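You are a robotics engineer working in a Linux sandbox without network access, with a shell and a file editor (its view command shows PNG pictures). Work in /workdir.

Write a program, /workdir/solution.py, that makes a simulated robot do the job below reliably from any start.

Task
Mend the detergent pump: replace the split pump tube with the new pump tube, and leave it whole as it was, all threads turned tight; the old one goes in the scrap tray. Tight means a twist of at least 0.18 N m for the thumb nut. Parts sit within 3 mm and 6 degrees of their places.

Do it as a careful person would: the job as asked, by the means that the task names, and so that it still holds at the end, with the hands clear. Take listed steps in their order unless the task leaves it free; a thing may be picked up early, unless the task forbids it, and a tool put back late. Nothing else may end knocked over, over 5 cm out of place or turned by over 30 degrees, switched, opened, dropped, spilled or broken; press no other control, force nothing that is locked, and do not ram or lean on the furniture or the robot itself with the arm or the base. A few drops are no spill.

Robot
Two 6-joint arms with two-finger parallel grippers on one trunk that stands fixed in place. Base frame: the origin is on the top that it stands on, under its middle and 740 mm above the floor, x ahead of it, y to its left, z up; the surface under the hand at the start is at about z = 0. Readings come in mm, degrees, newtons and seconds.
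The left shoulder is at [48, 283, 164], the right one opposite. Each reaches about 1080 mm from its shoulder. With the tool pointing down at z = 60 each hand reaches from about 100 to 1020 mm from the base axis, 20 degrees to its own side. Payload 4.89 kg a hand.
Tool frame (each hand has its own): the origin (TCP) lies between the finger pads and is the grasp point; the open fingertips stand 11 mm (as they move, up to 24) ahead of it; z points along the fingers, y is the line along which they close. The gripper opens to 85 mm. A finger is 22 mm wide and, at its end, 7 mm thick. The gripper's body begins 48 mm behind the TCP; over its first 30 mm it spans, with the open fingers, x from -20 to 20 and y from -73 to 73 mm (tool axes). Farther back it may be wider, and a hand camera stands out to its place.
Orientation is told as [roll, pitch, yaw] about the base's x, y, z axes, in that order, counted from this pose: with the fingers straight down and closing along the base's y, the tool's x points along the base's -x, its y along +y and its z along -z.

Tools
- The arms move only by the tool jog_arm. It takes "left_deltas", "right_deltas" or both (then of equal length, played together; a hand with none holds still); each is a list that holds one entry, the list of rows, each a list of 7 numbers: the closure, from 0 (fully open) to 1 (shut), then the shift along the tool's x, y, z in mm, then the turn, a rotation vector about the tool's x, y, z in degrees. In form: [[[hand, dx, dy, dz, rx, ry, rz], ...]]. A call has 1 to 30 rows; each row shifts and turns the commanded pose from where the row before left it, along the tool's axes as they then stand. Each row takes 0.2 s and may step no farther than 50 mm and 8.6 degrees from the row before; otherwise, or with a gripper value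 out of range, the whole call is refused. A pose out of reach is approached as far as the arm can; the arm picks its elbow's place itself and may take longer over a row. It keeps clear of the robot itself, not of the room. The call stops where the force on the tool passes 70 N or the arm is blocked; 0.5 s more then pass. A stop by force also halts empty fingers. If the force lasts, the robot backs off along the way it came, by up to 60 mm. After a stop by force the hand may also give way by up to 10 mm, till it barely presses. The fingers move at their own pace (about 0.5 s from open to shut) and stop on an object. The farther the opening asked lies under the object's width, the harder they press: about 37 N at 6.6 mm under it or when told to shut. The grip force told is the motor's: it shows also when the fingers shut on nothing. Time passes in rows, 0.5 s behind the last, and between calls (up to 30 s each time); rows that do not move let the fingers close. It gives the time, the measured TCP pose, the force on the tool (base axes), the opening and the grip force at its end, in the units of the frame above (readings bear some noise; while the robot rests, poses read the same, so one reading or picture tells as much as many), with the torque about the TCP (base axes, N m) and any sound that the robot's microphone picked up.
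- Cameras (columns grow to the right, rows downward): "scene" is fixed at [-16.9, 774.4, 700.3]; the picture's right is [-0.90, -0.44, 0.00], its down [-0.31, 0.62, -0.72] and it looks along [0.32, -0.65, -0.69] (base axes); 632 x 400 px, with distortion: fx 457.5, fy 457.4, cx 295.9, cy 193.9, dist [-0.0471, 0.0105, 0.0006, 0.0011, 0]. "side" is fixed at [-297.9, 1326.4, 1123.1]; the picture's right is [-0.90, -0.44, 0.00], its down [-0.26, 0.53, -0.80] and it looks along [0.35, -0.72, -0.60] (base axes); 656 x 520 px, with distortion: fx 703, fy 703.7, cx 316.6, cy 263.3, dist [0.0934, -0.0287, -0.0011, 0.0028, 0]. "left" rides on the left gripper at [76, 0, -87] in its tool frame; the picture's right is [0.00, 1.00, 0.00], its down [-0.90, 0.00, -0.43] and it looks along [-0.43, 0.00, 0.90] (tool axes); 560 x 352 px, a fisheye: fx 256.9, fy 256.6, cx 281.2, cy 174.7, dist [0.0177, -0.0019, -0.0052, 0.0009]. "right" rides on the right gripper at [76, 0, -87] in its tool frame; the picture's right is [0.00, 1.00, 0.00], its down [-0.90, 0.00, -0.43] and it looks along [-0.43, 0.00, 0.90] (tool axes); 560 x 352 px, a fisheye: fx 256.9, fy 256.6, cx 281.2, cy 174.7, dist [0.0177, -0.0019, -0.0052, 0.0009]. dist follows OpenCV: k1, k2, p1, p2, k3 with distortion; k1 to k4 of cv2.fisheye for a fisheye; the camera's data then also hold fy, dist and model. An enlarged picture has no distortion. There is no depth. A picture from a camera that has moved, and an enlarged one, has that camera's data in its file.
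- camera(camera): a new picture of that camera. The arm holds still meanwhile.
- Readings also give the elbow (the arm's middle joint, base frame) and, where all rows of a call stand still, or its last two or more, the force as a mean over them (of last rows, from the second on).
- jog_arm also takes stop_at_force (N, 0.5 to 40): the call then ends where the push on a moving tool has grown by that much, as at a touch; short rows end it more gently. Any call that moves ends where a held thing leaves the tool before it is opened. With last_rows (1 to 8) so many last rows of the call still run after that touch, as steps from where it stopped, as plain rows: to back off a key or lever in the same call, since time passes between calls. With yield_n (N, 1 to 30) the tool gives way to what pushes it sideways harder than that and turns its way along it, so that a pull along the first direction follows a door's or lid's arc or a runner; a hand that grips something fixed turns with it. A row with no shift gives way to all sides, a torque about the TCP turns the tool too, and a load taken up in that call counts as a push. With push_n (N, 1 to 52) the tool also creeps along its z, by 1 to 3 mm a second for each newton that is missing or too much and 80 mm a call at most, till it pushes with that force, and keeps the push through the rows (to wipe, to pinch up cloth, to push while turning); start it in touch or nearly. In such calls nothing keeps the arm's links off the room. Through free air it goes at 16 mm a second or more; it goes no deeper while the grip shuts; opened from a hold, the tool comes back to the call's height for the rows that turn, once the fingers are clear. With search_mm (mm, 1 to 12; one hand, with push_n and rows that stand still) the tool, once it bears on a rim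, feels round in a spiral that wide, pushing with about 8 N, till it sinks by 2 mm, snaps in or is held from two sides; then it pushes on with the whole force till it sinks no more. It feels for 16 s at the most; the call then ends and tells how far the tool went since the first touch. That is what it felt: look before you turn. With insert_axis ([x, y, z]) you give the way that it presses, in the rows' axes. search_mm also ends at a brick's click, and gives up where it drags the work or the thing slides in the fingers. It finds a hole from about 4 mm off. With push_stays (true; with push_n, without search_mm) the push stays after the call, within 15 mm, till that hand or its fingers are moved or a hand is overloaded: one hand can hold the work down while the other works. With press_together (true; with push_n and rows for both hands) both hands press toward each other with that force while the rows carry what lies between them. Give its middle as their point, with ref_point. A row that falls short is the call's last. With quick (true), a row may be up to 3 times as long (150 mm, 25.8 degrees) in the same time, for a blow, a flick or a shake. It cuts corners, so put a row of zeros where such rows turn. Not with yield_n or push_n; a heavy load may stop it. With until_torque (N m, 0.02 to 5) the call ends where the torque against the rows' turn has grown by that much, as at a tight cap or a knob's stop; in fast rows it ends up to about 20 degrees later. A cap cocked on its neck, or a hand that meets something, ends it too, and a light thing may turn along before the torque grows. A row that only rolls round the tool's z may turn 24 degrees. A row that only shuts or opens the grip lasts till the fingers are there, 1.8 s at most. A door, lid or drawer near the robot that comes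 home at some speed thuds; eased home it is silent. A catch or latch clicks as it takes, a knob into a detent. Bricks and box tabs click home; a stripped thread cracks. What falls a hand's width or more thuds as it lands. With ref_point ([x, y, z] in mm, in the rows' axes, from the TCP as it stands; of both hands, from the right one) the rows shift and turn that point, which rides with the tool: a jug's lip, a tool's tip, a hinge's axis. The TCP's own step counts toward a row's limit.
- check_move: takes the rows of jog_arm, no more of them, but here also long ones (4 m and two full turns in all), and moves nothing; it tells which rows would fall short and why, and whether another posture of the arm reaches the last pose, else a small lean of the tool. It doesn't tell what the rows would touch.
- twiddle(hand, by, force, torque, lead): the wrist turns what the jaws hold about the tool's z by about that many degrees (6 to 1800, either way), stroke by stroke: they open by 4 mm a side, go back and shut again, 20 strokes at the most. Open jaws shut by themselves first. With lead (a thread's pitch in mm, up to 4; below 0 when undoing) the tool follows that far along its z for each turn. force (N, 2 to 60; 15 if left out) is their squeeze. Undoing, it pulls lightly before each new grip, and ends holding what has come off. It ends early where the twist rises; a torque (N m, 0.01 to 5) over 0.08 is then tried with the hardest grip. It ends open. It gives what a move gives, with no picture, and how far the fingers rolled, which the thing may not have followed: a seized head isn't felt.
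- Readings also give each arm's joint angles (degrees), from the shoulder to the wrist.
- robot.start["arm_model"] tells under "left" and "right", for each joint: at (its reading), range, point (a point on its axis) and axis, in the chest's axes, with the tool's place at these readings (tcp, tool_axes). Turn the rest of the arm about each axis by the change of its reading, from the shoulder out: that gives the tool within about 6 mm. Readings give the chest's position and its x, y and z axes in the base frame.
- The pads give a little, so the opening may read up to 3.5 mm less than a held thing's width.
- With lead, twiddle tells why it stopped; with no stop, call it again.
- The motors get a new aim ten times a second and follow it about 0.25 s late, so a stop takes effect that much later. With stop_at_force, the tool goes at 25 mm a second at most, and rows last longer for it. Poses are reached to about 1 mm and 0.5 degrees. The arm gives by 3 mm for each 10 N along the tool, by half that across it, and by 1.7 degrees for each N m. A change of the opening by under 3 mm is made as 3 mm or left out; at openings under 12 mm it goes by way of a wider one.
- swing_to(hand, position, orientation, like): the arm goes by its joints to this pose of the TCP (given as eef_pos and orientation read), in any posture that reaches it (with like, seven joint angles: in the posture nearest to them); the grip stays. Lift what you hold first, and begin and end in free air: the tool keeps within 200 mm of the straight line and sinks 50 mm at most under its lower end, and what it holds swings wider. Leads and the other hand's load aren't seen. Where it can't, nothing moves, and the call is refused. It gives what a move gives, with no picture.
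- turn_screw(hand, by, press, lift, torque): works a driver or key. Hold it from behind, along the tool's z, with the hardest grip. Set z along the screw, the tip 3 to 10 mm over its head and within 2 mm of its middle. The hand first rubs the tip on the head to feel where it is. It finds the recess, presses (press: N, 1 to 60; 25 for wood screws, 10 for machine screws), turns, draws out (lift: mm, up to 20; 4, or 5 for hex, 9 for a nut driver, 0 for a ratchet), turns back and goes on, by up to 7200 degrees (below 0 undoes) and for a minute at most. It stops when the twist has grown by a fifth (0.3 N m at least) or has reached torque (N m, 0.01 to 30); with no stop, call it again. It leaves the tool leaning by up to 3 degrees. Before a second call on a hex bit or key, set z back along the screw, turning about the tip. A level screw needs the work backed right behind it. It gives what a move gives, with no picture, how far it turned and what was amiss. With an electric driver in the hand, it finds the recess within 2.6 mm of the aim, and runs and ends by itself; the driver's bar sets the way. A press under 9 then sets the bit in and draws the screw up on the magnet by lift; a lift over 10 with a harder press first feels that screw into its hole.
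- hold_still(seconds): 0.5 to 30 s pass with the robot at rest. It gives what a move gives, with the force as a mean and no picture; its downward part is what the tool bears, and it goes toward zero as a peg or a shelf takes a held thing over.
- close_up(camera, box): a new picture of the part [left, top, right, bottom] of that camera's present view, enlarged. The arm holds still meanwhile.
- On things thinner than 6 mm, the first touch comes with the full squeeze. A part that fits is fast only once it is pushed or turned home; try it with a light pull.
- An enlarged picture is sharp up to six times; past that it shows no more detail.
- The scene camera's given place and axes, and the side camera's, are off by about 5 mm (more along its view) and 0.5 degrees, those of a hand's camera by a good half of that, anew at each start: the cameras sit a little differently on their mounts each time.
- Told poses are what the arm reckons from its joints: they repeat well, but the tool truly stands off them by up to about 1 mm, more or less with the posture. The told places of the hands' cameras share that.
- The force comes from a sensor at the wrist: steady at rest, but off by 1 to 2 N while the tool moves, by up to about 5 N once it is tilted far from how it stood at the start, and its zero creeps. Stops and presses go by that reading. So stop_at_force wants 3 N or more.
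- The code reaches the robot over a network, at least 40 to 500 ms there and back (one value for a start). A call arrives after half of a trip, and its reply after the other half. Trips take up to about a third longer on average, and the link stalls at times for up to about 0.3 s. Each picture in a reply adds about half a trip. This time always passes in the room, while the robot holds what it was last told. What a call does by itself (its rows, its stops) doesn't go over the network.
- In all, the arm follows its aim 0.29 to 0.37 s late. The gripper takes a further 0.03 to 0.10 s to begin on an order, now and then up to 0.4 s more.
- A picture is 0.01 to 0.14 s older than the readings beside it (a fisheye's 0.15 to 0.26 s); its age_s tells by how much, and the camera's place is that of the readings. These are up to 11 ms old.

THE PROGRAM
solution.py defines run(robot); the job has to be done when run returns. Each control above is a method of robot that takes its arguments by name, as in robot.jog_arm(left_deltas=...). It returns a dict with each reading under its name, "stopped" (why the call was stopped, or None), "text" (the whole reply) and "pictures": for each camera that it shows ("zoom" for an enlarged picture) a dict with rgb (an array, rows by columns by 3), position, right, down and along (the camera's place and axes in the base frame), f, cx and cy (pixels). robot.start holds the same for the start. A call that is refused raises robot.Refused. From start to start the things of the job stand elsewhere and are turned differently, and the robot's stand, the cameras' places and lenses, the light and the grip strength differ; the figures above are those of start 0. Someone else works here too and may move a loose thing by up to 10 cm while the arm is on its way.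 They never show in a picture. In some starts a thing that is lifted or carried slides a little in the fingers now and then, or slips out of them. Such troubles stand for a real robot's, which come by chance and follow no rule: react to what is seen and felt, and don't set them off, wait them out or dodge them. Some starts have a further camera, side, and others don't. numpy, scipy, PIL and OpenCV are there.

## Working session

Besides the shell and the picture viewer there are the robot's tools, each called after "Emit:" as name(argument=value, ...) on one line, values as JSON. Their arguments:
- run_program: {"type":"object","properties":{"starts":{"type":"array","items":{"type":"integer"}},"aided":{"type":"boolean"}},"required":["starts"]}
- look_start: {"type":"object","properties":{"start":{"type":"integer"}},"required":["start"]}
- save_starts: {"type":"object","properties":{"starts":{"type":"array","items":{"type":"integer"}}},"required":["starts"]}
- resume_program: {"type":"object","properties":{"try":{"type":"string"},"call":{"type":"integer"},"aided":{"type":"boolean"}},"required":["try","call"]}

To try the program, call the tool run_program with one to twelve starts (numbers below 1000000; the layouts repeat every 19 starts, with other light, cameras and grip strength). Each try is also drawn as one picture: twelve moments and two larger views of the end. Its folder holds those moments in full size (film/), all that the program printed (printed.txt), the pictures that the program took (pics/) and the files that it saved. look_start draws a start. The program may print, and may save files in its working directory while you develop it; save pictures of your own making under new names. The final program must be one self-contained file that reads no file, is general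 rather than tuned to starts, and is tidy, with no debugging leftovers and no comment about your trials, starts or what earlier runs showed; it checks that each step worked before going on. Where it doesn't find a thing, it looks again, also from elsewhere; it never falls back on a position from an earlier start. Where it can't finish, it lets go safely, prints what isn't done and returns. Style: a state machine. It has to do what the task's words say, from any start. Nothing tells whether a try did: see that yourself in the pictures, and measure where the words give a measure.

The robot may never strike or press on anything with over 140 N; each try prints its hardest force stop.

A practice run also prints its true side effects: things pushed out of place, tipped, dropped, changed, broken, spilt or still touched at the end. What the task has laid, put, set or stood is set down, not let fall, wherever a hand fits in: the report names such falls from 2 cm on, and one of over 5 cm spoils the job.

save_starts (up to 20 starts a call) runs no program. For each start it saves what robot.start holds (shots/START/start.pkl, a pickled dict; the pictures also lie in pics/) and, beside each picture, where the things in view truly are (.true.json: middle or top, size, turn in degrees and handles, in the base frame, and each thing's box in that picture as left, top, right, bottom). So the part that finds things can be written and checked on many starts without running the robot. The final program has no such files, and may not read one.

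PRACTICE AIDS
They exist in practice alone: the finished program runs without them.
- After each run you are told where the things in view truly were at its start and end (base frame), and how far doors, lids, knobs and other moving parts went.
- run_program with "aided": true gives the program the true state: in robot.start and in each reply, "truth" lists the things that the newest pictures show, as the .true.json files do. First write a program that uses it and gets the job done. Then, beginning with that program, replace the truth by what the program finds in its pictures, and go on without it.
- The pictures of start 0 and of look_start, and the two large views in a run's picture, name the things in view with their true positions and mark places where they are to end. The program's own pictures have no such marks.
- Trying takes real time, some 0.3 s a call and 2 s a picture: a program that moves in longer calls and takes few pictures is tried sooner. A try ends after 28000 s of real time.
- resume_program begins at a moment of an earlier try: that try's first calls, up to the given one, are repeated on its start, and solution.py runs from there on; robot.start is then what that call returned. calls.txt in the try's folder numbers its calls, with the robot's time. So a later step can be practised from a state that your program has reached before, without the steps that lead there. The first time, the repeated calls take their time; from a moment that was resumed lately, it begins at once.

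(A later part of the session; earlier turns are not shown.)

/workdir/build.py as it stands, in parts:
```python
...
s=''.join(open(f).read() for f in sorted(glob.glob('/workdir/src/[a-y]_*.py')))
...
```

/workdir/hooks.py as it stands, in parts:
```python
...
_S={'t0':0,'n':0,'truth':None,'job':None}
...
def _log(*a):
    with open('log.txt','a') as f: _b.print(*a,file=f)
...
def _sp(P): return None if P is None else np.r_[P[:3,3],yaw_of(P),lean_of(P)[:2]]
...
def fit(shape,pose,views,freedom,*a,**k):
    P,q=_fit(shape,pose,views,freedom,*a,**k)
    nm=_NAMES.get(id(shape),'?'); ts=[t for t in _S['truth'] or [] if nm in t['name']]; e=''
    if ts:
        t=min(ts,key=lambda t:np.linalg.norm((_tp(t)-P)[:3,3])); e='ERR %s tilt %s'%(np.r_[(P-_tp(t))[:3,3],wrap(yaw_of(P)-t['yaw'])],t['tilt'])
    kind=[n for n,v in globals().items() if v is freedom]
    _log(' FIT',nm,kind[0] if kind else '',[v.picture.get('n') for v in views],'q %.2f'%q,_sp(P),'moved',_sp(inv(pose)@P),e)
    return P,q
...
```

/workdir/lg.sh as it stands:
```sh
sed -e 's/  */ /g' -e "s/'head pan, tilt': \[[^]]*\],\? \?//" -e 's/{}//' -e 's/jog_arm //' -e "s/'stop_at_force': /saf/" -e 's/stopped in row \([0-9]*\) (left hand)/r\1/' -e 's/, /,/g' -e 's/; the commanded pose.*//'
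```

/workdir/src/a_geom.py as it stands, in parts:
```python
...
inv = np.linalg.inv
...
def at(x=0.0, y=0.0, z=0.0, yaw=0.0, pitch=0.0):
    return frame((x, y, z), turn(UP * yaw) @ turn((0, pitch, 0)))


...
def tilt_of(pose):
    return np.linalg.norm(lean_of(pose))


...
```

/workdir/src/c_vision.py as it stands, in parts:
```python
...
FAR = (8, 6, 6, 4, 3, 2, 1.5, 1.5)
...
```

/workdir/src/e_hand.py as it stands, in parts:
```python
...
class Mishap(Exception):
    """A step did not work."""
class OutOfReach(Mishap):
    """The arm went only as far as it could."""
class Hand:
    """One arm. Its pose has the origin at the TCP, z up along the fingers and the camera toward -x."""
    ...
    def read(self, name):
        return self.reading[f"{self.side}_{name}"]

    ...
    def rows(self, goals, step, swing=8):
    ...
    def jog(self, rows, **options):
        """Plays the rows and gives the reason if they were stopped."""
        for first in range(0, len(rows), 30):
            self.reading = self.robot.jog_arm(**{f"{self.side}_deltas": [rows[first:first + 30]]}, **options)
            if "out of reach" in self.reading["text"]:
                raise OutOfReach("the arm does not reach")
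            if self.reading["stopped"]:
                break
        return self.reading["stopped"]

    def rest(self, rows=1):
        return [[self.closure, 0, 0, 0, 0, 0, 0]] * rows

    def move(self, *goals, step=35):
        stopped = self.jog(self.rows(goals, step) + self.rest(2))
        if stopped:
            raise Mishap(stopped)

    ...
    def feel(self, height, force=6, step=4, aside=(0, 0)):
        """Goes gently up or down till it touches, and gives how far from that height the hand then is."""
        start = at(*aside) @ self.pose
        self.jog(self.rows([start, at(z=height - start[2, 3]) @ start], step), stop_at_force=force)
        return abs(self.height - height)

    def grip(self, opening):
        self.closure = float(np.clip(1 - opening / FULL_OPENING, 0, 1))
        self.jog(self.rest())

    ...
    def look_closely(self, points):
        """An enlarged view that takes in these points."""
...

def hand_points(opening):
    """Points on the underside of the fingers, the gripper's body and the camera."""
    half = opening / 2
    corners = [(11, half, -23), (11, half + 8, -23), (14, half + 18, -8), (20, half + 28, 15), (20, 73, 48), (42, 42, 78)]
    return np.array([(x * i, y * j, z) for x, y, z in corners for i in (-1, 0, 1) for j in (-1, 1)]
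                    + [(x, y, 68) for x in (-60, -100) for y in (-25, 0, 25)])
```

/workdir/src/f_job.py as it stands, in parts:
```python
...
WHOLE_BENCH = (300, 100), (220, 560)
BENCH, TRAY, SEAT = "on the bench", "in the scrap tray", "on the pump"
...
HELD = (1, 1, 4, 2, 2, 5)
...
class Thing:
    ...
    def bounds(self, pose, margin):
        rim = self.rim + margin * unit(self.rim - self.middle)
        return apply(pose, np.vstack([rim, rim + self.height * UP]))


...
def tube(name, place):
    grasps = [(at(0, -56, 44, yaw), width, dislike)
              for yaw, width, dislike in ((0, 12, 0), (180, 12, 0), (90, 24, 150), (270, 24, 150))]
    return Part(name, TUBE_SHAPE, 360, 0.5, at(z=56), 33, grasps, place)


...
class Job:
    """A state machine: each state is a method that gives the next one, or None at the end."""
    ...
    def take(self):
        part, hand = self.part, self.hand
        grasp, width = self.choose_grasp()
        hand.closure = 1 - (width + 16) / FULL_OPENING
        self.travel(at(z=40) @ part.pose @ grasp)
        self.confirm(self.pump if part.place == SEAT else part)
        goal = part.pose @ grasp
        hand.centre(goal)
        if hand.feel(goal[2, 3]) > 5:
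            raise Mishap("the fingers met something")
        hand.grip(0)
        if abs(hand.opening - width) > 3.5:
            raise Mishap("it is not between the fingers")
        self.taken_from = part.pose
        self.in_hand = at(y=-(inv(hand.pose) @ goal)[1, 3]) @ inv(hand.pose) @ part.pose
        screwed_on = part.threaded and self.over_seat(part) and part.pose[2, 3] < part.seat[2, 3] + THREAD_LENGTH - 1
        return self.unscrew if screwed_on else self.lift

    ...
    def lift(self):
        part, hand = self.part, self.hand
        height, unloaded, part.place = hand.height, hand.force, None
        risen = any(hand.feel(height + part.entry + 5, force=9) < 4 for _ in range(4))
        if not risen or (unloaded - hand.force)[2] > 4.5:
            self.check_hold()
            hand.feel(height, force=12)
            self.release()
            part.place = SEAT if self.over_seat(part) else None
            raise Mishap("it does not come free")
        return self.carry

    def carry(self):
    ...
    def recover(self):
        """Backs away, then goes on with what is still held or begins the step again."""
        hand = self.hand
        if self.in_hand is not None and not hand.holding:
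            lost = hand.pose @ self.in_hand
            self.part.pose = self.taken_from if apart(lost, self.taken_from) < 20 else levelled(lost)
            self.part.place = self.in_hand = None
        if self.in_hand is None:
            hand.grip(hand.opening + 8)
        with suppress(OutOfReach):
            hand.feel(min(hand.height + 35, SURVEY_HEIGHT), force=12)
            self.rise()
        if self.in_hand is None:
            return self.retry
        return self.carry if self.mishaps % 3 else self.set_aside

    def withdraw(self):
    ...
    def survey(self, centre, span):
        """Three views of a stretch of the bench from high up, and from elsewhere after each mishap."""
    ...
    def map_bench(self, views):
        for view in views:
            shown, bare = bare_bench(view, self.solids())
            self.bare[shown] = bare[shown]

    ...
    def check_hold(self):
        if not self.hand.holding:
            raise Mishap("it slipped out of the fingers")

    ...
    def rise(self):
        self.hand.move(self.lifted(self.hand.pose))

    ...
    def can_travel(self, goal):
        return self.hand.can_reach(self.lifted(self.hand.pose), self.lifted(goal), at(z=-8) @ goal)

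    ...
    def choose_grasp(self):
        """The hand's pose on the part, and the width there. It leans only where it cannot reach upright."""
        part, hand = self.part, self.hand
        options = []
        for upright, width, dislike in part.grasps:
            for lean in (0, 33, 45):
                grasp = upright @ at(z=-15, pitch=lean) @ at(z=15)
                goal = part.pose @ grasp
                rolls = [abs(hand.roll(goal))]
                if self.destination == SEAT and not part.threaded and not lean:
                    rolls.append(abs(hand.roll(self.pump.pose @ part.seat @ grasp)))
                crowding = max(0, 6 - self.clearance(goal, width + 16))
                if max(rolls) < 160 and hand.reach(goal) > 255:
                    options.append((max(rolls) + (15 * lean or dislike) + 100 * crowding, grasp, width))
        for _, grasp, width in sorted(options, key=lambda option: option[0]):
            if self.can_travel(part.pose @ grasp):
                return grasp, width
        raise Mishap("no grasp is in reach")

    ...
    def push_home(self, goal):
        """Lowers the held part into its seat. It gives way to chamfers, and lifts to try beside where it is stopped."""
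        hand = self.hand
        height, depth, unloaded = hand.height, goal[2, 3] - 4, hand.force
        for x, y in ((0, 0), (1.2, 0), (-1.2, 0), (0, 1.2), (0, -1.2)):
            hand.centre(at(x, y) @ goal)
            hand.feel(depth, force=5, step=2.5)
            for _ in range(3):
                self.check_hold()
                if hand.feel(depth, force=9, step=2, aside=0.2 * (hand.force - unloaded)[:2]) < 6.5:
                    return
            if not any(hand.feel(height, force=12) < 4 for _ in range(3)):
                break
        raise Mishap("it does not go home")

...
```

```bash
cd /workdir && cat ed.py && cp -r src src_016 && python3 - <<'E'
import re
f='/workdir/src/f_job.py'; s=open(f).read()
def sub(a,b):
    global s
    assert s.count(a)==1,(s.count(a),a); s=s.replace(a,b)
sub('''        part, hand = self.part, self.hand
        self.check_hold()
        guess = hand.pose @ self.in_hand
        view = hand.look_closely(part.bounds(guess, 10))
        pose, match = fit(part.shape, guess, [view], HELD, (), FAR)
        if match > 0.8 * part.match:
            self.in_hand = inv(hand.pose) @ pose
''','''        """Measures how the part lies in the fingers; it may have slid down or swung between them."""
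        part, hand = self.part, self.hand
        self.check_hold()
        view = hand.look_closely(part.bounds(hand.pose @ self.in_hand, 10))
        fits = [fit(part.shape, hand.pose @ leaning(swing) @ self.in_hand, [view], HELD, (), FAR)
                for swing in (0, -10, 10, -20, 20)]
        pose, match = max(fits, key=lambda fitted: fitted[1] + 0.15 * (fitted is fits[0]))
        if match > 0.8 * part.match:
            self.in_hand = inv(hand.pose) @ pose
''')
sub("grasp = upright @ at(z=-15, pitch=lean) @ at(z=15)","grasp = upright @ leaning(lean)")
sub("at(z=56), 33, grasps, place)","at(z=56.5), 33, grasps, place)")
sub('''        height, depth, unloaded = hand.height, goal[2, 3] - 4, hand.force
''','''        height, depth, unloaded = hand.height, goal[2, 3] - 6, hand.force
''')
sub('''                self.check_hold()
                if hand.feel(depth, force=9, step=2, aside=0.2 * (hand.force - unloaded)[:2]) < 6.5:
                    return
''','''                self.check_hold()
                short = hand.feel(depth, force=9, step=2, aside=0.2 * (hand.force - unloaded)[:2])
                if short < 1.5:
                    raise Mishap("nothing bears it")
                if short < 9:
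                    return
''')
sub('''        return self.carry if self.mishaps % 3 else self.set_aside
''','''        if self.mishaps % 2:
            return self.carry
        self.map_bench(self.survey(*WHOLE_BENCH))
        return self.set_aside
''')
sub('''"""Backs away, then goes on with what is still held or begins the step again."""''','''"""Backs away and begins the step again. A part still held is tried once more or set aside for a new grasp."""''')
open(f,'w').write(s)
f='/workdir/src/e_hand.py'; s=open(f).read()
sub('''def hand_points(opening):''','''def leaning(angle):
    """A turn about the line between the fingertips."""
    return at(z=-16, pitch=angle) @ at(z=16)


def hand_points(opening):''')
open(f,'w').write(s)
E
cat > inj2.py <<'E'
# fault injection: a swing in the fingers that the program is not told of, and a wrong belief about the pump
_rng=None; _done=set(); _sw={}
_cg=Job.choose_grasp
def choose_grasp(self):
    global _rng
    if _rng is None: _rng=np.random.default_rng(int(self.robot.start['pictures']['left']['rgb'].sum()))
    g,w=_cg(self); key=(self.part.name,self.destination); _sw.clear()
    if key not in _done and self.destination==SEAT and tilt_of(g)<5:
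        a=_rng.choice([-1,1])*_rng.uniform(10,20); g2=at(z=2)@g@leaning(a)
        if self.can_travel(self.part.pose@g2):
            _done.add(key); _sw['a']=a; _log('INJECT swing',key,a); return g2,w
    return g,w
Job.choose_grasp=choose_grasp
_carry=Job.carry
def carry(self):
    if _sw:
        a=_sw.pop('a'); self.rise(); self.hand.move(self.hand.pose@leaning(-a)); self.in_hand=leaning(a)@self.in_hand
    return _carry(self)
Job.carry=carry
E
python3 build.py inj2.py
```

```text
def sub(f,*pairs):
    f='/workdir/'+f; s=open(f).read()
    for a,b in zip(pairs[::2],pairs[1::2]):
        assert s.count(a)==1,(s.count(a),a)
        s=s.replace(a,b)
    open(f,'w').write(s)
UNUSED LOCAL search {'score'}
longest line 122
1061 lines
```

Emit:
run_program(starts=[19,22,27,30,35,37], aided=true)

```text
start 19: the program ran to its end; ended at 1443 s after 478 calls; force stops 0; side effects: none; picture: runs/017_start19/film.png
truly, at the start (base frame, mm): pump body middle [334.0, 22.0, 53.0], turned -40.0 degrees; new pump tube middle [286.0, 444.0, 22.0], turned 59.0 degrees; pump rotor middle [344.0, 34.0, 73.0], turned -40.0 degrees; pump cover middle [344.0, 34.0, 100.0], turned -40.0 degrees; thumb nut middle [304.0, 67.0, 103.0], turned -40.0 degrees; thumb nut middle [384.0, 0.0, 103.0], turned -40.0 degrees; split pump tube middle [329.0, 16.0, 74.0], turned -40.0 degrees; scrap top [326.0, -208.0, 4.0], turned -83.0 degrees; pump leaflet middle [599.0, 114.0, 133.0], turned -92.0 degrees; scrap tray middle [326.0, -208.0, 15.0], turned -83.0 degrees; spares board middle [329.0, 355.0, 4.0], turned -82.0 degrees
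truly, at the end (base frame, mm): pump body middle [331.0, 25.0, 53.0], turned -41.0 degrees; new pump tube middle [326.0, 18.0, 74.0], turned -42.0 degrees; pump rotor middle [341.0, 36.0, 73.0], turned -39.0 degrees; pump cover middle [342.0, 37.0, 100.0], turned -41.0 degrees; thumb nut middle [302.0, 71.0, 103.0], turned -55.0 degrees; thumb nut middle [380.0, 2.0, 103.0], turned -30.0 degrees; split pump tube middle [316.0, -210.0, 20.0], turned -84.0 degrees; scrap top [326.0, -208.0, 4.0], turned -83.0 degrees; pump leaflet middle [599.0, 114.0, 133.0], turned -92.0 degrees; spares board middle [329.0, 355.0, 4.0], turned -82.0 degrees; scrap tray middle [326.0, -208.0, 15.0], turned -83.0 degrees

start 22: the program ran to its end; ended at 1471 s after 502 calls; force stops 0; side effects: none; picture: runs/017_start22/film.png
truly, at the start (base frame, mm): pump body middle [235.0, 147.0, 53.0], turned -139.0 degrees; new pump tube middle [324.0, 357.0, 24.0], turned 142.0 degrees; pump rotor middle [245.0, 136.0, 73.0], turned -139.0 degrees; pump cover middle [245.0, 136.0, 100.0], turned -139.0 degrees; thumb nut middle [284.0, 170.0, 103.0], turned -139.0 degrees; thumb nut middle [206.0, 102.0, 103.0], turned -139.0 degrees; split pump tube middle [230.0, 154.0, 74.0], turned -139.0 degrees; scrap top [322.0, -148.0, 4.0], turned -112.0 degrees; pump leaflet middle [574.0, 9.0, 133.0], turned -92.0 degrees; scrap tray middle [322.0, -148.0, 15.0], turned -112.0 degrees; spares board middle [320.0, 346.0, 4.0], turned -91.0 degrees
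truly, at the end (base frame, mm): pump body middle [233.0, 151.0, 53.0], turned -140.0 degrees; new pump tube middle [228.0, 157.0, 74.0], turned -140.0 degrees; pump rotor middle [242.0, 140.0, 73.0], turned -140.0 degrees; pump cover middle [243.0, 138.0, 100.0], turned -140.0 degrees; thumb nut middle [282.0, 173.0, 103.0], turned -154.0 degrees; thumb nut middle [202.0, 106.0, 103.0], turned 173.0 degrees; split pump tube middle [329.0, -149.0, 20.0], turned 68.0 degrees; scrap top [322.0, -148.0, 4.0], turned -112.0 degrees; pump leaflet middle [574.0, 9.0, 133.0], turned -92.0 degrees; scrap tray middle [322.0, -148.0, 15.0], turned -112.0 degrees; spares board middle [320.0, 346.0, 4.0], turned -91.0 degrees
Trouble in set_aside (rotor): something is in the way

start 27: the program ran to its end; ended at 1443 s after 514 calls; force stops 0; side effects: none; picture: runs/017_start27/film.png
truly, at the start (base frame, mm): pump body middle [357.0, 39.0, 53.0], turned -113.0 degrees; new pump tube middle [288.0, 363.0, 24.0], turned -97.0 degrees; pump rotor middle [370.0, 34.0, 73.0], turned -113.0 degrees; pump cover middle [370.0, 34.0, 100.0], turned -113.0 degrees; thumb nut middle [390.0, 82.0, 103.0], turned -113.0 degrees; thumb nut middle [350.0, -14.0, 103.0], turned -113.0 degrees; split pump tube middle [349.0, 43.0, 74.0], turned -113.0 degrees; scrap top [320.0, -231.0, 4.0], turned -94.0 degrees; scrap tray middle [320.0, -231.0, 15.0], turned -94.0 degrees; pump leaflet middle [590.0, 59.0, 133.0], turned -90.0 degrees; spares board middle [330.0, 381.0, 4.0], turned -88.0 degrees
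truly, at the end (base frame, mm): pump body middle [354.0, 41.0, 53.0], turned -112.0 degrees; new pump tube middle [346.0, 45.0, 74.0], turned -112.0 degrees; pump rotor middle [368.0, 36.0, 73.0], turned -112.0 degrees; pump cover middle [368.0, 35.0, 100.0], turned -112.0 degrees; thumb nut middle [387.0, 84.0, 103.0], turned -84.0 degrees; thumb nut middle [348.0, -12.0, 103.0], turned -166.0 degrees; split pump tube middle [312.0, -229.0, 20.0], turned -95.0 degrees; scrap top [320.0, -231.0, 4.0], turned -94.0 degrees; pump leaflet middle [590.0, 59.0, 133.0], turned -90.0 degrees; spares board middle [330.0, 381.0, 4.0], turned -88.0 degrees
Trouble in insert (new tube): it does not go home

start 30: the program ran to its end; ended at 1454 s after 511 calls; force stops 0; side effects: none; picture: runs/017_start30/film.png
truly, at the start (base frame, mm): pump body middle [359.0, 1.0, 53.0], turned -112.0 degrees; new pump tube middle [276.0, 406.0, 24.0], turned -112.0 degrees; pump rotor middle [373.0, -4.0, 73.0], turned -112.0 degrees; pump cover middle [373.0, -4.0, 100.0], turned -112.0 degrees; thumb nut middle [393.0, 44.0, 103.0], turned -112.0 degrees; thumb nut middle [353.0, -52.0, 103.0], turned -112.0 degrees; split pump tube middle [351.0, 5.0, 74.0], turned -112.0 degrees; scrap top [319.0, -229.0, 4.0], turned -118.0 degrees; pump leaflet middle [581.0, 14.0, 133.0], turned -83.0 degrees; spares board middle [330.0, 381.0, 4.0], turned -93.0 degrees; scrap tray middle [319.0, -229.0, 15.0], turned -118.0 degrees
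truly, at the end (base frame, mm): pump body middle [356.0, 3.0, 53.0], turned -112.0 degrees; new pump tube middle [349.0, 6.0, 74.0], turned -112.0 degrees; pump rotor middle [370.0, -2.0, 73.0], turned -117.0 degrees; pump cover middle [371.0, -3.0, 100.0], turned -112.0 degrees; thumb nut middle [390.0, 46.0, 103.0], turned -124.0 degrees; thumb nut middle [351.0, -51.0, 103.0], turned 12.0 degrees; split pump tube middle [313.0, -225.0, 20.0], turned -118.0 degrees; scrap top [319.0, -229.0, 4.0], turned -118.0 degrees; pump leaflet middle [581.0, 14.0, 133.0], turned -83.0 degrees; spares board middle [330.0, 381.0, 4.0], turned -93.0 degrees
Trouble in insert (rotor): it does not go home

start 35: the program ran to its end; ended at 1288 s after 446 calls; force stops 0; side effects: none; picture: runs/017_start35/film.png
truly, at the start (base frame, mm): pump body middle [326.0, 71.0, 53.0], turned -103.0 degrees; new pump tube middle [295.0, 368.0, 24.0], turned -173.0 degrees; pump rotor middle [341.0, 67.0, 73.0], turned -103.0 degrees; pump cover middle [341.0, 67.0, 100.0], turned -103.0 degrees; thumb nut middle [353.0, 118.0, 103.0], turned -103.0 degrees; thumb nut middle [329.0, 17.0, 103.0], turned -103.0 degrees; split pump tube middle [318.0, 73.0, 74.0], turned -103.0 degrees; scrap top [341.0, -237.0, 4.0], turned -98.0 degrees; pump leaflet middle [609.0, 71.0, 133.0], turned -92.0 degrees; scrap tray middle [341.0, -237.0, 15.0], turned -98.0 degrees; spares board middle [328.0, 358.0, 4.0], turned -78.0 degrees
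truly, at the end (base frame, mm): pump body middle [322.0, 74.0, 53.0], turned -101.0 degrees; new pump tube middle [314.0, 76.0, 74.0], turned -101.0 degrees; pump rotor middle [337.0, 71.0, 73.0], turned -101.0 degrees; pump cover middle [337.0, 71.0, 100.0], turned -101.0 degrees; thumb nut middle [347.0, 122.0, 103.0], turned -25.0 degrees; thumb nut middle [327.0, 20.0, 103.0], turned -125.0 degrees; split pump tube middle [332.0, -236.0, 20.0], turned -98.0 degrees; scrap top [341.0, -237.0, 4.0], turned -98.0 degrees; pump leaflet middle [609.0, 71.0, 133.0], turned -92.0 degrees; spares board middle [328.0, 358.0, 4.0], turned -78.0 degrees

start 37: the program ran to its end; ended at 1412 s after 491 calls; force stops 0; side effects: none; picture: runs/017_start37/film.png
truly, at the start (base frame, mm): pump body middle [298.0, 0.0, 53.0], turned -104.0 degrees; new pump tube middle [209.0, 412.0, 24.0], turned -17.0 degrees; pump rotor middle [313.0, -3.0, 73.0], turned -104.0 degrees; pump cover middle [313.0, -3.0, 100.0], turned -104.0 degrees; thumb nut middle [325.0, 47.0, 103.0], turned -104.0 degrees; thumb nut middle [300.0, -54.0, 103.0], turned -104.0 degrees; split pump tube middle [290.0, 2.0, 74.0], turned -104.0 degrees; scrap top [354.0, -198.0, 4.0], turned -96.0 degrees; pump leaflet middle [538.0, 146.0, 133.0], turned -83.0 degrees; scrap tray middle [354.0, -198.0, 15.0], turned -96.0 degrees
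truly, at the end (base frame, mm): pump body middle [295.0, 2.0, 53.0], turned -103.0 degrees; new pump tube middle [287.0, 3.0, 74.0], turned -103.0 degrees; pump rotor middle [310.0, -2.0, 73.0], turned -103.0 degrees; pump cover middle [310.0, -1.0, 100.0], turned -104.0 degrees; thumb nut middle [322.0, 49.0, 103.0], turned -124.0 degrees; thumb nut middle [298.0, -52.0, 103.0], turned 152.0 degrees; split pump tube middle [346.0, -197.0, 20.0], turned -96.0 degrees; scrap top [354.0, -198.0, 4.0], turned -96.0 degrees; pump leaflet middle [538.0, 146.0, 133.0], turned -83.0 degrees; spares board middle [284.0, 338.0, 4.0], turned -85.0 degrees; scrap tray middle [354.0, -198.0, 15.0], turned -96.0 degrees
```

```bash
cd /workdir && for d in runs/017_*; do echo $d; grep -A40 "INJECT" $d/log.txt | grep "INJECT\|HELD\|PRINT\|STATE set_aside" | sed -e 's/  */ /g' -e 's/moved.*ERR/ERR/' -e 's/FIT.*HELD//' | awk '/INJECT/{printf "\n"}{printf "%s |",$0}' | sed -e "s/INJECT swing//" -e "s/, 'on the pump'//" -e 's/\[ \?[-0-9.]* [-0-9.]* [-0-9.]* [-0-9.]* \([-0-9.]* [-0-9.]* \?\)\]/lean \1/g' -e 's/\(\.[0-9]\)[0-9]\{5,\}/\1/' | cut -c1-260; echo; done; grep -B8 -A12 "Trouble" runs/017_start22/log.txt | sh lg.sh | cut -c1-200
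```

```text
runs/017_start19

 ('new tube') 18.9 |  [205] q 0.25 lean 0.3 0.4 ERR [-1.3 4. 6.8 2.1] tilt 20 |  [205] q 0.48 lean -8. -4.9 ERR [ 1.3 -1. 2.8 0.6] tilt 20 |  [205] q 0.22 lean 9.2 5.5 ERR [-3.8 7.6 7.2 1.8] tilt 20 |  [205] q 0.95 lean -17.4 -9.8 ERR [ 2.9 -4.6 0.4 -0.4] tilt
 ('rotor') 10.5 |  [273] q 0.77 lean 1.2 0.6 ERR [-1.8 -0. -0.4 -1.1] tilt 10 |  [273] q 0.85 lean -2.1 -10.1 ERR [ 2.5 -1. -0.1 0.3] tilt 10 |  [273] q 0.57 lean 3.5 9.4 ERR [-6.7 1.4 1.6 -2.9] tilt 10 |  [273] q 0.71 lean -5.1 -20.  ERR [ 5.1 -1.5 2.1 1.3] t
 ('cover') -11.8 |  [325] q 0.68 lean 1.5 0.6 ERR [ 0.1 -1.7 -3. 0.5] tilt 12 |  [325] q 0.62 lean -8.4 -5.4 ERR [ 1. -3.1 -1.9 0.5] tilt 12 |  [325] q 0.95 lean 10.1 6.2 ERR [-1.9 1.7 -0. 0.4] tilt 12 |  [325] q 0.58 lean -17. -10.3 ERR [ 0.9 -2.6 2.2 0.5] ti
 ('first thumb nut') -10.0 |  [368] q 0.97 lean -0.1 -0.4 ERR [ 0.6 0.3 -1.2 -1.6] tilt 10 |  [368] q 0.89 lean -5. -9.1 ERR [ 1.8 -0.4 -1.5 -1.6] tilt 10 |  [368] q 1.00 lean 4.4 7.5 ERR [-1.1 1.2 0.3 -1.6] tilt 10 |  [368] q 0.65 lean -9.7 -17.8 ERR [ 2.8 -0
 ('second thumb nut') -13.5 |  [426] q 0.93 lean -0.2 0.  ERR [-0.3 -0.6 -1.5 0.3] tilt 14 |  [426] q 0.80 lean -7.1 -6.9 ERR [ 1. -1.7 -2. 0.3] tilt 14 |  [426] q 0.88 lean 6.5 6.8 ERR [-1.7 0.8 -0.3 0.2] tilt 14 |  [426] q 0.48 lean -14.4 -14.2 ERR [ 3.8 -4.

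runs/017_start22

 ('new tube') 14.4 |  [218] q 0.30 lean 1.3 -0.1 ERR [-1.7 2. 5.3 -1.8] tilt 14 |  [218] q 0.91 lean -6.5 -9.5 ERR [ 3.3 -1.4 1.6 0.2] tilt 14 |  [218] q 0.26 lean 8. 7.7 ERR [-5.2 4.7 5.8 -2.6] tilt 14 |  [218] q 0.85 lean -10.7 -16.3 ERR [ 4.2 -2.3 1.8 -0.1]
 ('rotor') 17.8 |  [256] q 0.73 lean -0.2 2.2 ERR [-2.3 1.6 -0.2 0.9] tilt 15 |  [256] q 0.76 lean -3.1 -10.1 ERR [1.8 0.4 3.2 0.6] tilt 15 |  [256] q 0.48 lean 2.7 11.2 ERR [-7.3 2.7 1.6 2.2] tilt 15 |  [256] q 0.88 lean -5. -17.6 ERR [ 6. -0.7 -0.7 0.4] tilt
 ('cover') 15.1 |  [325] q 0.28 lean 0. 0.4 ERR [-1.2 2.3 0.4 4.8] tilt 15 |  [325] q 0.75 lean -10. -6.9 ERR [ 1.2 -2. -0. 0.6] tilt 15 |  [325] q 0.38 lean 10.4 5.6 ERR [-2.2 3.5 3.6 0.2] tilt 15 |  [325] q 0.78 lean -15.8 -9.2 ERR [ 1.6 -1.9 1.1 0.5] tilt 1
 ('first thumb nut') 14.3 |  [395] q 0.88 lean -0.1 0.7 ERR [ 0.9 0.1 -0.1 -7.7] tilt 14 |  [395] q 0.98 lean 2.6 -9.5 ERR [ 2.6 0.7 -0.7 -7.7] tilt 14 |  [395] q 0.76 lean -3.1 10.1 ERR [-1.5 0.2 2.2 -7.7] tilt 14 |  [395] q 1.00 lean 5.2 -19.  ERR [ 2.7 0.7 
 ('second thumb nut') -10.7 |  [456] q 1.00 lean -0.4 -0.1 ERR [ 1.1 1.1 -0.9 -9.7] tilt 10 |  [456] q 0.88 lean 2.3 -9.7 ERR [ 2.4 1.4 -1.1 -9.7] tilt 10 |  [456] q 1.00 lean -2.9 8.9 ERR [-0.7 0.8 0.5 -9.7] tilt 10 |  [456] q 0.59 lean 4.7 -19.1 ERR [ 3. 1.3

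runs/017_start27

 ('new tube') 13.5 |  [200] q 0.26 lean -0. -0.4 ERR [0.7 3.4 6. 0.7] tilt 14 |  [200] q 0.94 lean -11.4 3.4 ERR [-1. -2.7 1.3 -0.2] tilt 14 |  [200] q 0.23 lean 10. -3.1 ERR [1.9 7.7 6. 1.1] tilt 14 |  [200] q 0.73 lean -18.6 3.8 ERR [-1.2 -5. -0.6 -0. ] tilt
 ('rotor') 10.2 |  [290] q 0.59 lean 0.9 0.5 ERR [-1.5 2.4 -1.2 -1.5] tilt 10 |  [290] q 0.64 lean -8.7 -4.3 ERR [ 1. -1.7 -1.5 -0.5] tilt 10 |  [290] q 0.42 lean 8.4 5.2 ERR [-4.2 6.9 1. 0. ] tilt 10 |  [290] q 0.66 lean -18.6 -10.3 ERR [ 2.1 -4.2 1.6 -1.6] t
 ('cover') -13.5 |  [346] q 0.62 lean 1.4 1.6 ERR lean 0.  tilt 13 |  [346] q 0.56 lean -7.4 -6.8 ERR lean -0.  tilt 13 |  [346] q 0.87 lean 9.3 9.6 ERR [-1.5 2.2 -0.3 0. ] tilt 13 |  [346] q 0.52 lean -15. -13.8 ERR lean -0.  tilt 13 |  [346] q 0.63 lean 12.5
 ('first thumb nut') -16.7 |  [393] q 0.87 lean 0.1 0.6 ERR [ 0.7 0.1 -1.5 12.2] tilt 17 |  [393] q 0.76 lean -7.1 -7.4 ERR [ 2.1 -1.7 -2.9 12.2] tilt 17 |  [393] q 0.93 lean 6.9 7.8 ERR [-0.7 1.7 0.1 12.3] tilt 17 |  [393] q 0.73 lean -14.2 -14.7 ERR [ 2.5 -2
 ('second thumb nut') -15.3 |  [455] q 0.97 lean -0.2 0.4 ERR lean 12.  tilt 15 |  [455] q 0.82 lean -2.7 -9.5 ERR lean 12.  tilt 15 |  [455] q 1.00 lean 1.9 9.5 ERR [-1.7 1.2 -0.2 12.1] tilt 15 |  [455] q 0.60 lean -5.4 -19.1 ERR lean 12.  tilt 15 |  [455] q 

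runs/017_start30

 ('new tube') 13.0 |  [198] q 0.40 lean 0.4 -0.7 ERR [1.9 1.2 4.9 1.1] tilt 13 |  [198] q 0.94 lean -7.7 8.1 ERR [-1.9 -2.5 1.3 -0.1] tilt 13 |  [198] q 0.24 lean 7.6 -7.8 ERR [5.1 4.4 5.4 1.8] tilt 13 |  [198] q 0.67 lean -13.2 15.  ERR [-2.9 -3.6 2. -0.3] ti
 ('rotor') 10.3 |  [241] q 0.71 lean 1.2 0.8 ERR [-0.1 1.4 -1.2 0.4] tilt 10 |  [241] q 0.81 lean -10.4 -2.2 ERR [ 1.2 -3.1 -0.4 0.2] tilt 10 |  [241] q 0.67 lean 9.9 3.1 ERR [-1.5 6.2 1. 0.4] tilt 10 |  [241] q 0.69 lean -20. -5.1 ERR [ 2.1 -5.6 1.8 0.5] tilt
 ('cover') -12.8 |  [359] q 0.60 lean 0.2 1.2 ERR [ 2.2 -0.3 -2.6 0.1] tilt 13 |  [359] q 0.57 lean -2.7 -9.7 ERR [ 3.7 -0.8 -1.1 -0.1] tilt 13 |  [359] q 0.74 lean 3.5 12.3 ERR [-1.6 0.6 -0. 0.2] tilt 13 |  [359] q 0.35 lean -5.4 -19.3 ERR [ 4.1 -0.9 2.4 -1.2
 ('first thumb nut') 14.1 |  [397] q 0.70 lean -0.1 0.6 ERR [ 0.4 -0.4 1.4 11.2] tilt 14 |  [397] q 0.95 lean 0. -10.1 ERR [ 2.5 -0.5 0.4 11.1] tilt 14 |  [397] q 0.69 lean -0.4 11.1 ERR [-1.9 0. 3.7 11.2] tilt 14 |  [397] q 0.98 lean -0.2 -19.7 ERR [ 3. -0.6 
 ('second thumb nut') -16.5 |  [471] q 0.81 lean 0.3 0.2 ERR [ 1.2 -0.8 -1.9 12.4] tilt 17 |  [471] q 0.67 lean -6.9 -7.  ERR [ 2.1 -2. -2.2 12.5] tilt 17 |  [471] q 0.89 lean 7.1 7.2 ERR [-0.2 0.4 -0.5 12.4] tilt 17 |  [471] q 0.55 lean -14. -13.8 ERR [ 2.4 -

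runs/017_start35

 ('new tube') -11.0 |  [197] q 0.54 lean -0.5 0.5 ERR [ 0.3 -0.3 -0.5 0.2] tilt 11 |  [197] q 0.24 lean -11.1 1.1 ERR lean 2.  tilt 11 |  [197] q 0.94 lean 10.7 1.  ERR [-0. 3.9 0.1 -0.7] tilt 11 |  [197] q 0.19 lean -20.3 1.1 ERR [ 0.5 -11.1 3.1 1.8] tilt 11 
 ('rotor') -15.0 |  [243] q 0.55 lean -0.6 0.3 ERR [ 1.5 -1.6 -2.1 -0.5] tilt 15 |  [243] q 0.39 lean -9.1 -4.9 ERR [ 3.7 -5.5 3.1 -1.7] tilt 15 |  [243] q 0.65 lean 9.6 5.9 ERR [-0.5 2.5 -0.5 -0.4] tilt 15 |  [243] q 0.38 lean -18. -10.5 ERR [ 4.8 -7.9 5.7 -2
 ('cover') 11.4 |  [291] q 0.48 lean 1.2 0.6 ERR [-0.3 0.2 0.5 -0. ] tilt 11 |  [291] q 0.77 lean -7. -8.1 ERR [ 1.4 -1. 0.3 -0.1] tilt 11 |  [291] q 0.38 lean 8.1 7.7 ERR [-2.8 2.4 2.2 -0.1] tilt 11 |  [291] q 0.66 lean -14. -14.  ERR [ 1.5 -1.2 1.8 -0.2] til
 ('first thumb nut') 14.9 |  [335] q 0.88 lean -0.8 1.  ERR [ 0.6 1.4 0.7 13.5] tilt 14 |  [335] q 1.00 lean -3.6 -9.2 ERR [ 2.3 0.7 -0.2 13.4] tilt 14 |  [335] q 0.66 lean 2.6 10.5 ERR [-1.9 0.9 2.9 13.6] tilt 14 |  [335] q 1.00 lean -6.3 -18.5 ERR [ 2.7 0.5 
 ('second thumb nut') -14.4 |  [398] q 0.97 lean 0. 0.6 ERR [ 1.6 -0.1 -1.2 11.3] tilt 15 |  [398] q 0.80 lean -7.1 -6.7 ERR [ 2.6 -1.5 -1.8 11.3] tilt 15 |  [398] q 0.98 lean 6.7 7.4 ERR [ 0.3 1.4 0.4 11.3] tilt 15 |  [398] q 0.59 lean -14.2 -13.5 ERR [ 3.1 -

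runs/017_start37

 ('rotor') -19.5 |  [250] q 0.43 lean -0. -0.5 ERR lean 2.  tilt 19 |  [250] q 0.31 lean -9.4 -5.4 ERR [ 4.8 -6.9 -2.6 3.3] tilt 19 |  [250] q 0.62 lean 9.4 5.  ERR [-0.3 1.2 -0. 2.3] tilt 19 |  [250] q 0.36 lean -18.4 -10.9 ERR [ 7.5 -11.7 -3.2 1.9] tilt 19 |
 ('cover') 17.1 |  [314] q 0.35 lean 1. 1.4 ERR [-0.9 0.4 3.8 0.1] tilt 17 |  [314] q 0.55 lean -8.4 -7.1 ERR lean 0.  tilt 17 |  [314] q 0.35 lean 7.9 8.  ERR [-3. 2.5 4.1 0.2] tilt 17 |  [314] q 0.76 lean -12.7 -12.6 ERR [ 1.3 -2.5 0.6 0.2] tilt 17 |  [314] 
 ('first thumb nut') 10.2 |  [383] q 0.98 lean 0.6 0.1 ERR [-0.8 -0.6 0.4 10.4] tilt 10 |  [383] q 1.00 lean -2.2 -9.9 ERR [ 0.7 -0.9 0. 10.4] tilt 10 |  [383] q 0.74 lean 2.9 9.8 ERR [-2.9 0. 2.4 10.5] tilt 10 |  [383] q 1.00 lean -4.5 -19.3 ERR [ 0.8 -0.9 1.
 ('second thumb nut') -15.0 |  [445] q 0.97 lean 0.2 0.2 ERR [ 0.4 -0.9 -2.2 12.1] tilt 15 |  [445] q 0.79 lean -5. -8.6 ERR [ 2. -1.6 -2.9 12.1] tilt 15 |  [445] q 1.00 lean 4.9 8.2 ERR [-1.4 -0. -0.6 12.1] tilt 15 |  [445] q 0.51 lean -10. -17.7 ERR [ 4.7 -3

 FIT pump rotor HELD [123] q 0.86 [ 245.5 138.1 137.1 -139.3 -0.5 0.2] moved [-0.4 0.4 -0.2 -0.1 0.2 -0.4] ERR [ 0.5 0.1 -0.4 -0.3] tilt 0
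 FIT pump rotor HELD [123] q 0.61 [ 248.2 135.2 136.9 -138.8 -7.9 -6.3] moved [-0.5 -0.2 -0.7 0.5 0.1 -0.4] ERR [ 3.2 -2.8 -0.6 0.2] tilt 0
 FIT pump rotor HELD [123] q 0.65 [ 242.4 141.7 138.1 -139.6 7. 6.3] moved [-0.4 0.2 0.4 -0.3 0.6 -0.3] ERR [-2.6 3.7 0.6 -0.6] tilt 0
 FIT pump rotor HELD [123] q 0.57 [ 249.8 133.5 140.6 -138.2 -16.2 -13.4] moved [-0.6 -1.5 2.4 1.1 1.1 -0.4] ERR [ 4.8 -4.5 3.1 0.8] tilt 0
 FIT pump rotor HELD [123] q 0.55 [ 239.8 144.3 140.7 -138.8 15.2 13.1] moved [-0.1 0.3 2. 0.5 -0. -0. ] ERR [-5.2 6.3 3.2 0.2] tilt 0
STATE set_aside rotor real 940
 #125 t 558.3 [379.5,204.2,180.3] [0.6,0.1,-15.0] F [-0.5,0.6,0.2] M [-0.09,-0.09,-0.03] w 17.9 39.9 J6 -0.9 
 #126 {saf8} t 560.0 [379.5,204.3,160.1] [0.5,0.2,-15.0] F [0.2,-0.3,0.0] M [0.05,0.01,-0.04] w 0.0 28.8 J6 -0.9 STOP r6: the held thing left the tool
PRINT Trouble in set_aside (rotor): something is in the way
STATE recover rotor real 947
 #127 t 561.7 [379.5,204.3,160.2] [0.5,0.2,-15.0] F [0.2,-0.3,0.4] M [0.06,0.02,-0.04] w 8.1 0.0 J6 -0.9 
 #128 {saf12} t 564.6 [379.5,203.5,195.3] [0.6,0.1,-15.0] F [0.0,0.1,-0.1] M [0.0,0.0,-0.04] w 8.1 0.0 J6 -0.8 
 #129 t 566.1 [379.4,203.5,195.1] [0.5,0.2,-15.0] F [0.0,-0.1,0.0] M [0.03,0.0,-0.05] w 8.1 0.1 J6 -0.8 
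STATE find rotor real 952
 #130 t 568.8 [259.0,135.2,198.7] [0.0,-0.1,-32.5] F [0.1,-0.2,0.3] M [0.03,-0.01,-0.03] w 85.1 0.0 J6 -0.2 
 #132 close_up {'camera': 'left','box': [177,2,397,222]}
 FIT pump body STANDING [132] q 0.92 [ 244.9 137.8 -0. -139.2 -0. 0. ] moved [ 0.3 -0.1 -0. 0. 0. -0. ] ERR [ 0.1 0.1 -0.5 -0.2] tilt 0
 #133 t 572.0 [386.1,198.0,154.6] [-0.1,0.1,-48.5] F [-0.5,-0.1,0.2] M [0.02,-0.11,-0.05] w 85.1 0.1 J6 -34.1 
 #135 close_up {'camera': 'left','box': [235,86,329,180]}
 #136 t 576.0 [388.6,208.5,155.0] [0.0,0.0,21.1] F [-0.4,-0.3,0.5] M [0.06,-0.09,-0.02] w 85.1 0.1 J6 33.8 
 #138 close_up {'camera': 'left','box': [233,86,327,180]}
```

```bash
cd /workdir && python3 - <<'E'
from ed import sub
sub('src/e_hand.py','''                raise OutOfReach("the arm does not reach")
''','''                raise OutOfReach("the arm does not reach")
            if "held thing left" in self.reading["text"]:
                raise Mishap("it slipped out of the fingers")
''')
E
cat > inj3.py <<'E'
# fault injection: let go at a random moment of a carry
_I={'rng':None,'t':None}
_lift=Job.lift
def lift(self):
    if _I['rng'] is None:
        _I['rng']=np.random.default_rng(int(self.robot.start['pictures']['left']['rgb'].sum())+SEED); del self.steps[-2:]
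    r=_I['rng']; _I['t']=None
    if not self.part.threaded and self.mishaps<3 and r.random()<.62:
        _I['t']=self.hand.reading['time']+r.uniform(1.5,19 if self.destination!=BENCH else 14)
    return _lift(self)
Job.lift=lift
_jog=Hand.jog
def jog(self,rows,**o):
    j=_S['job']
    if _I['t'] and j.in_hand is not None and self.closure==1:
        k=int((_I['t']-self.reading['time'])/.2)
        if k<len(rows)+2:
            k=min(max(k,0),len(rows)-1,26); _I['t']=None; op=1-(self.opening+12)/85
            _jog(self,rows[:k]+[[op]+r[1:] for r in (rows[k:]+self.rest(3))[:3]],**o)
            _log('INJECT drop',j.part.name,j.destination,_sp(self.pose@j.in_hand))
            self.closure=op; _jog(self,self.rows([at(z=25)@self.pose],25)+self.rest(2)); self.grip(0)
            raise Mishap('injected slip')
    return _jog(self,rows,**o)
Hand.jog=jog
SEED=0
E
python3 build.py inj3.py
```

```text
UNUSED LOCAL search {'score'}
longest line 122
1069 lines
```

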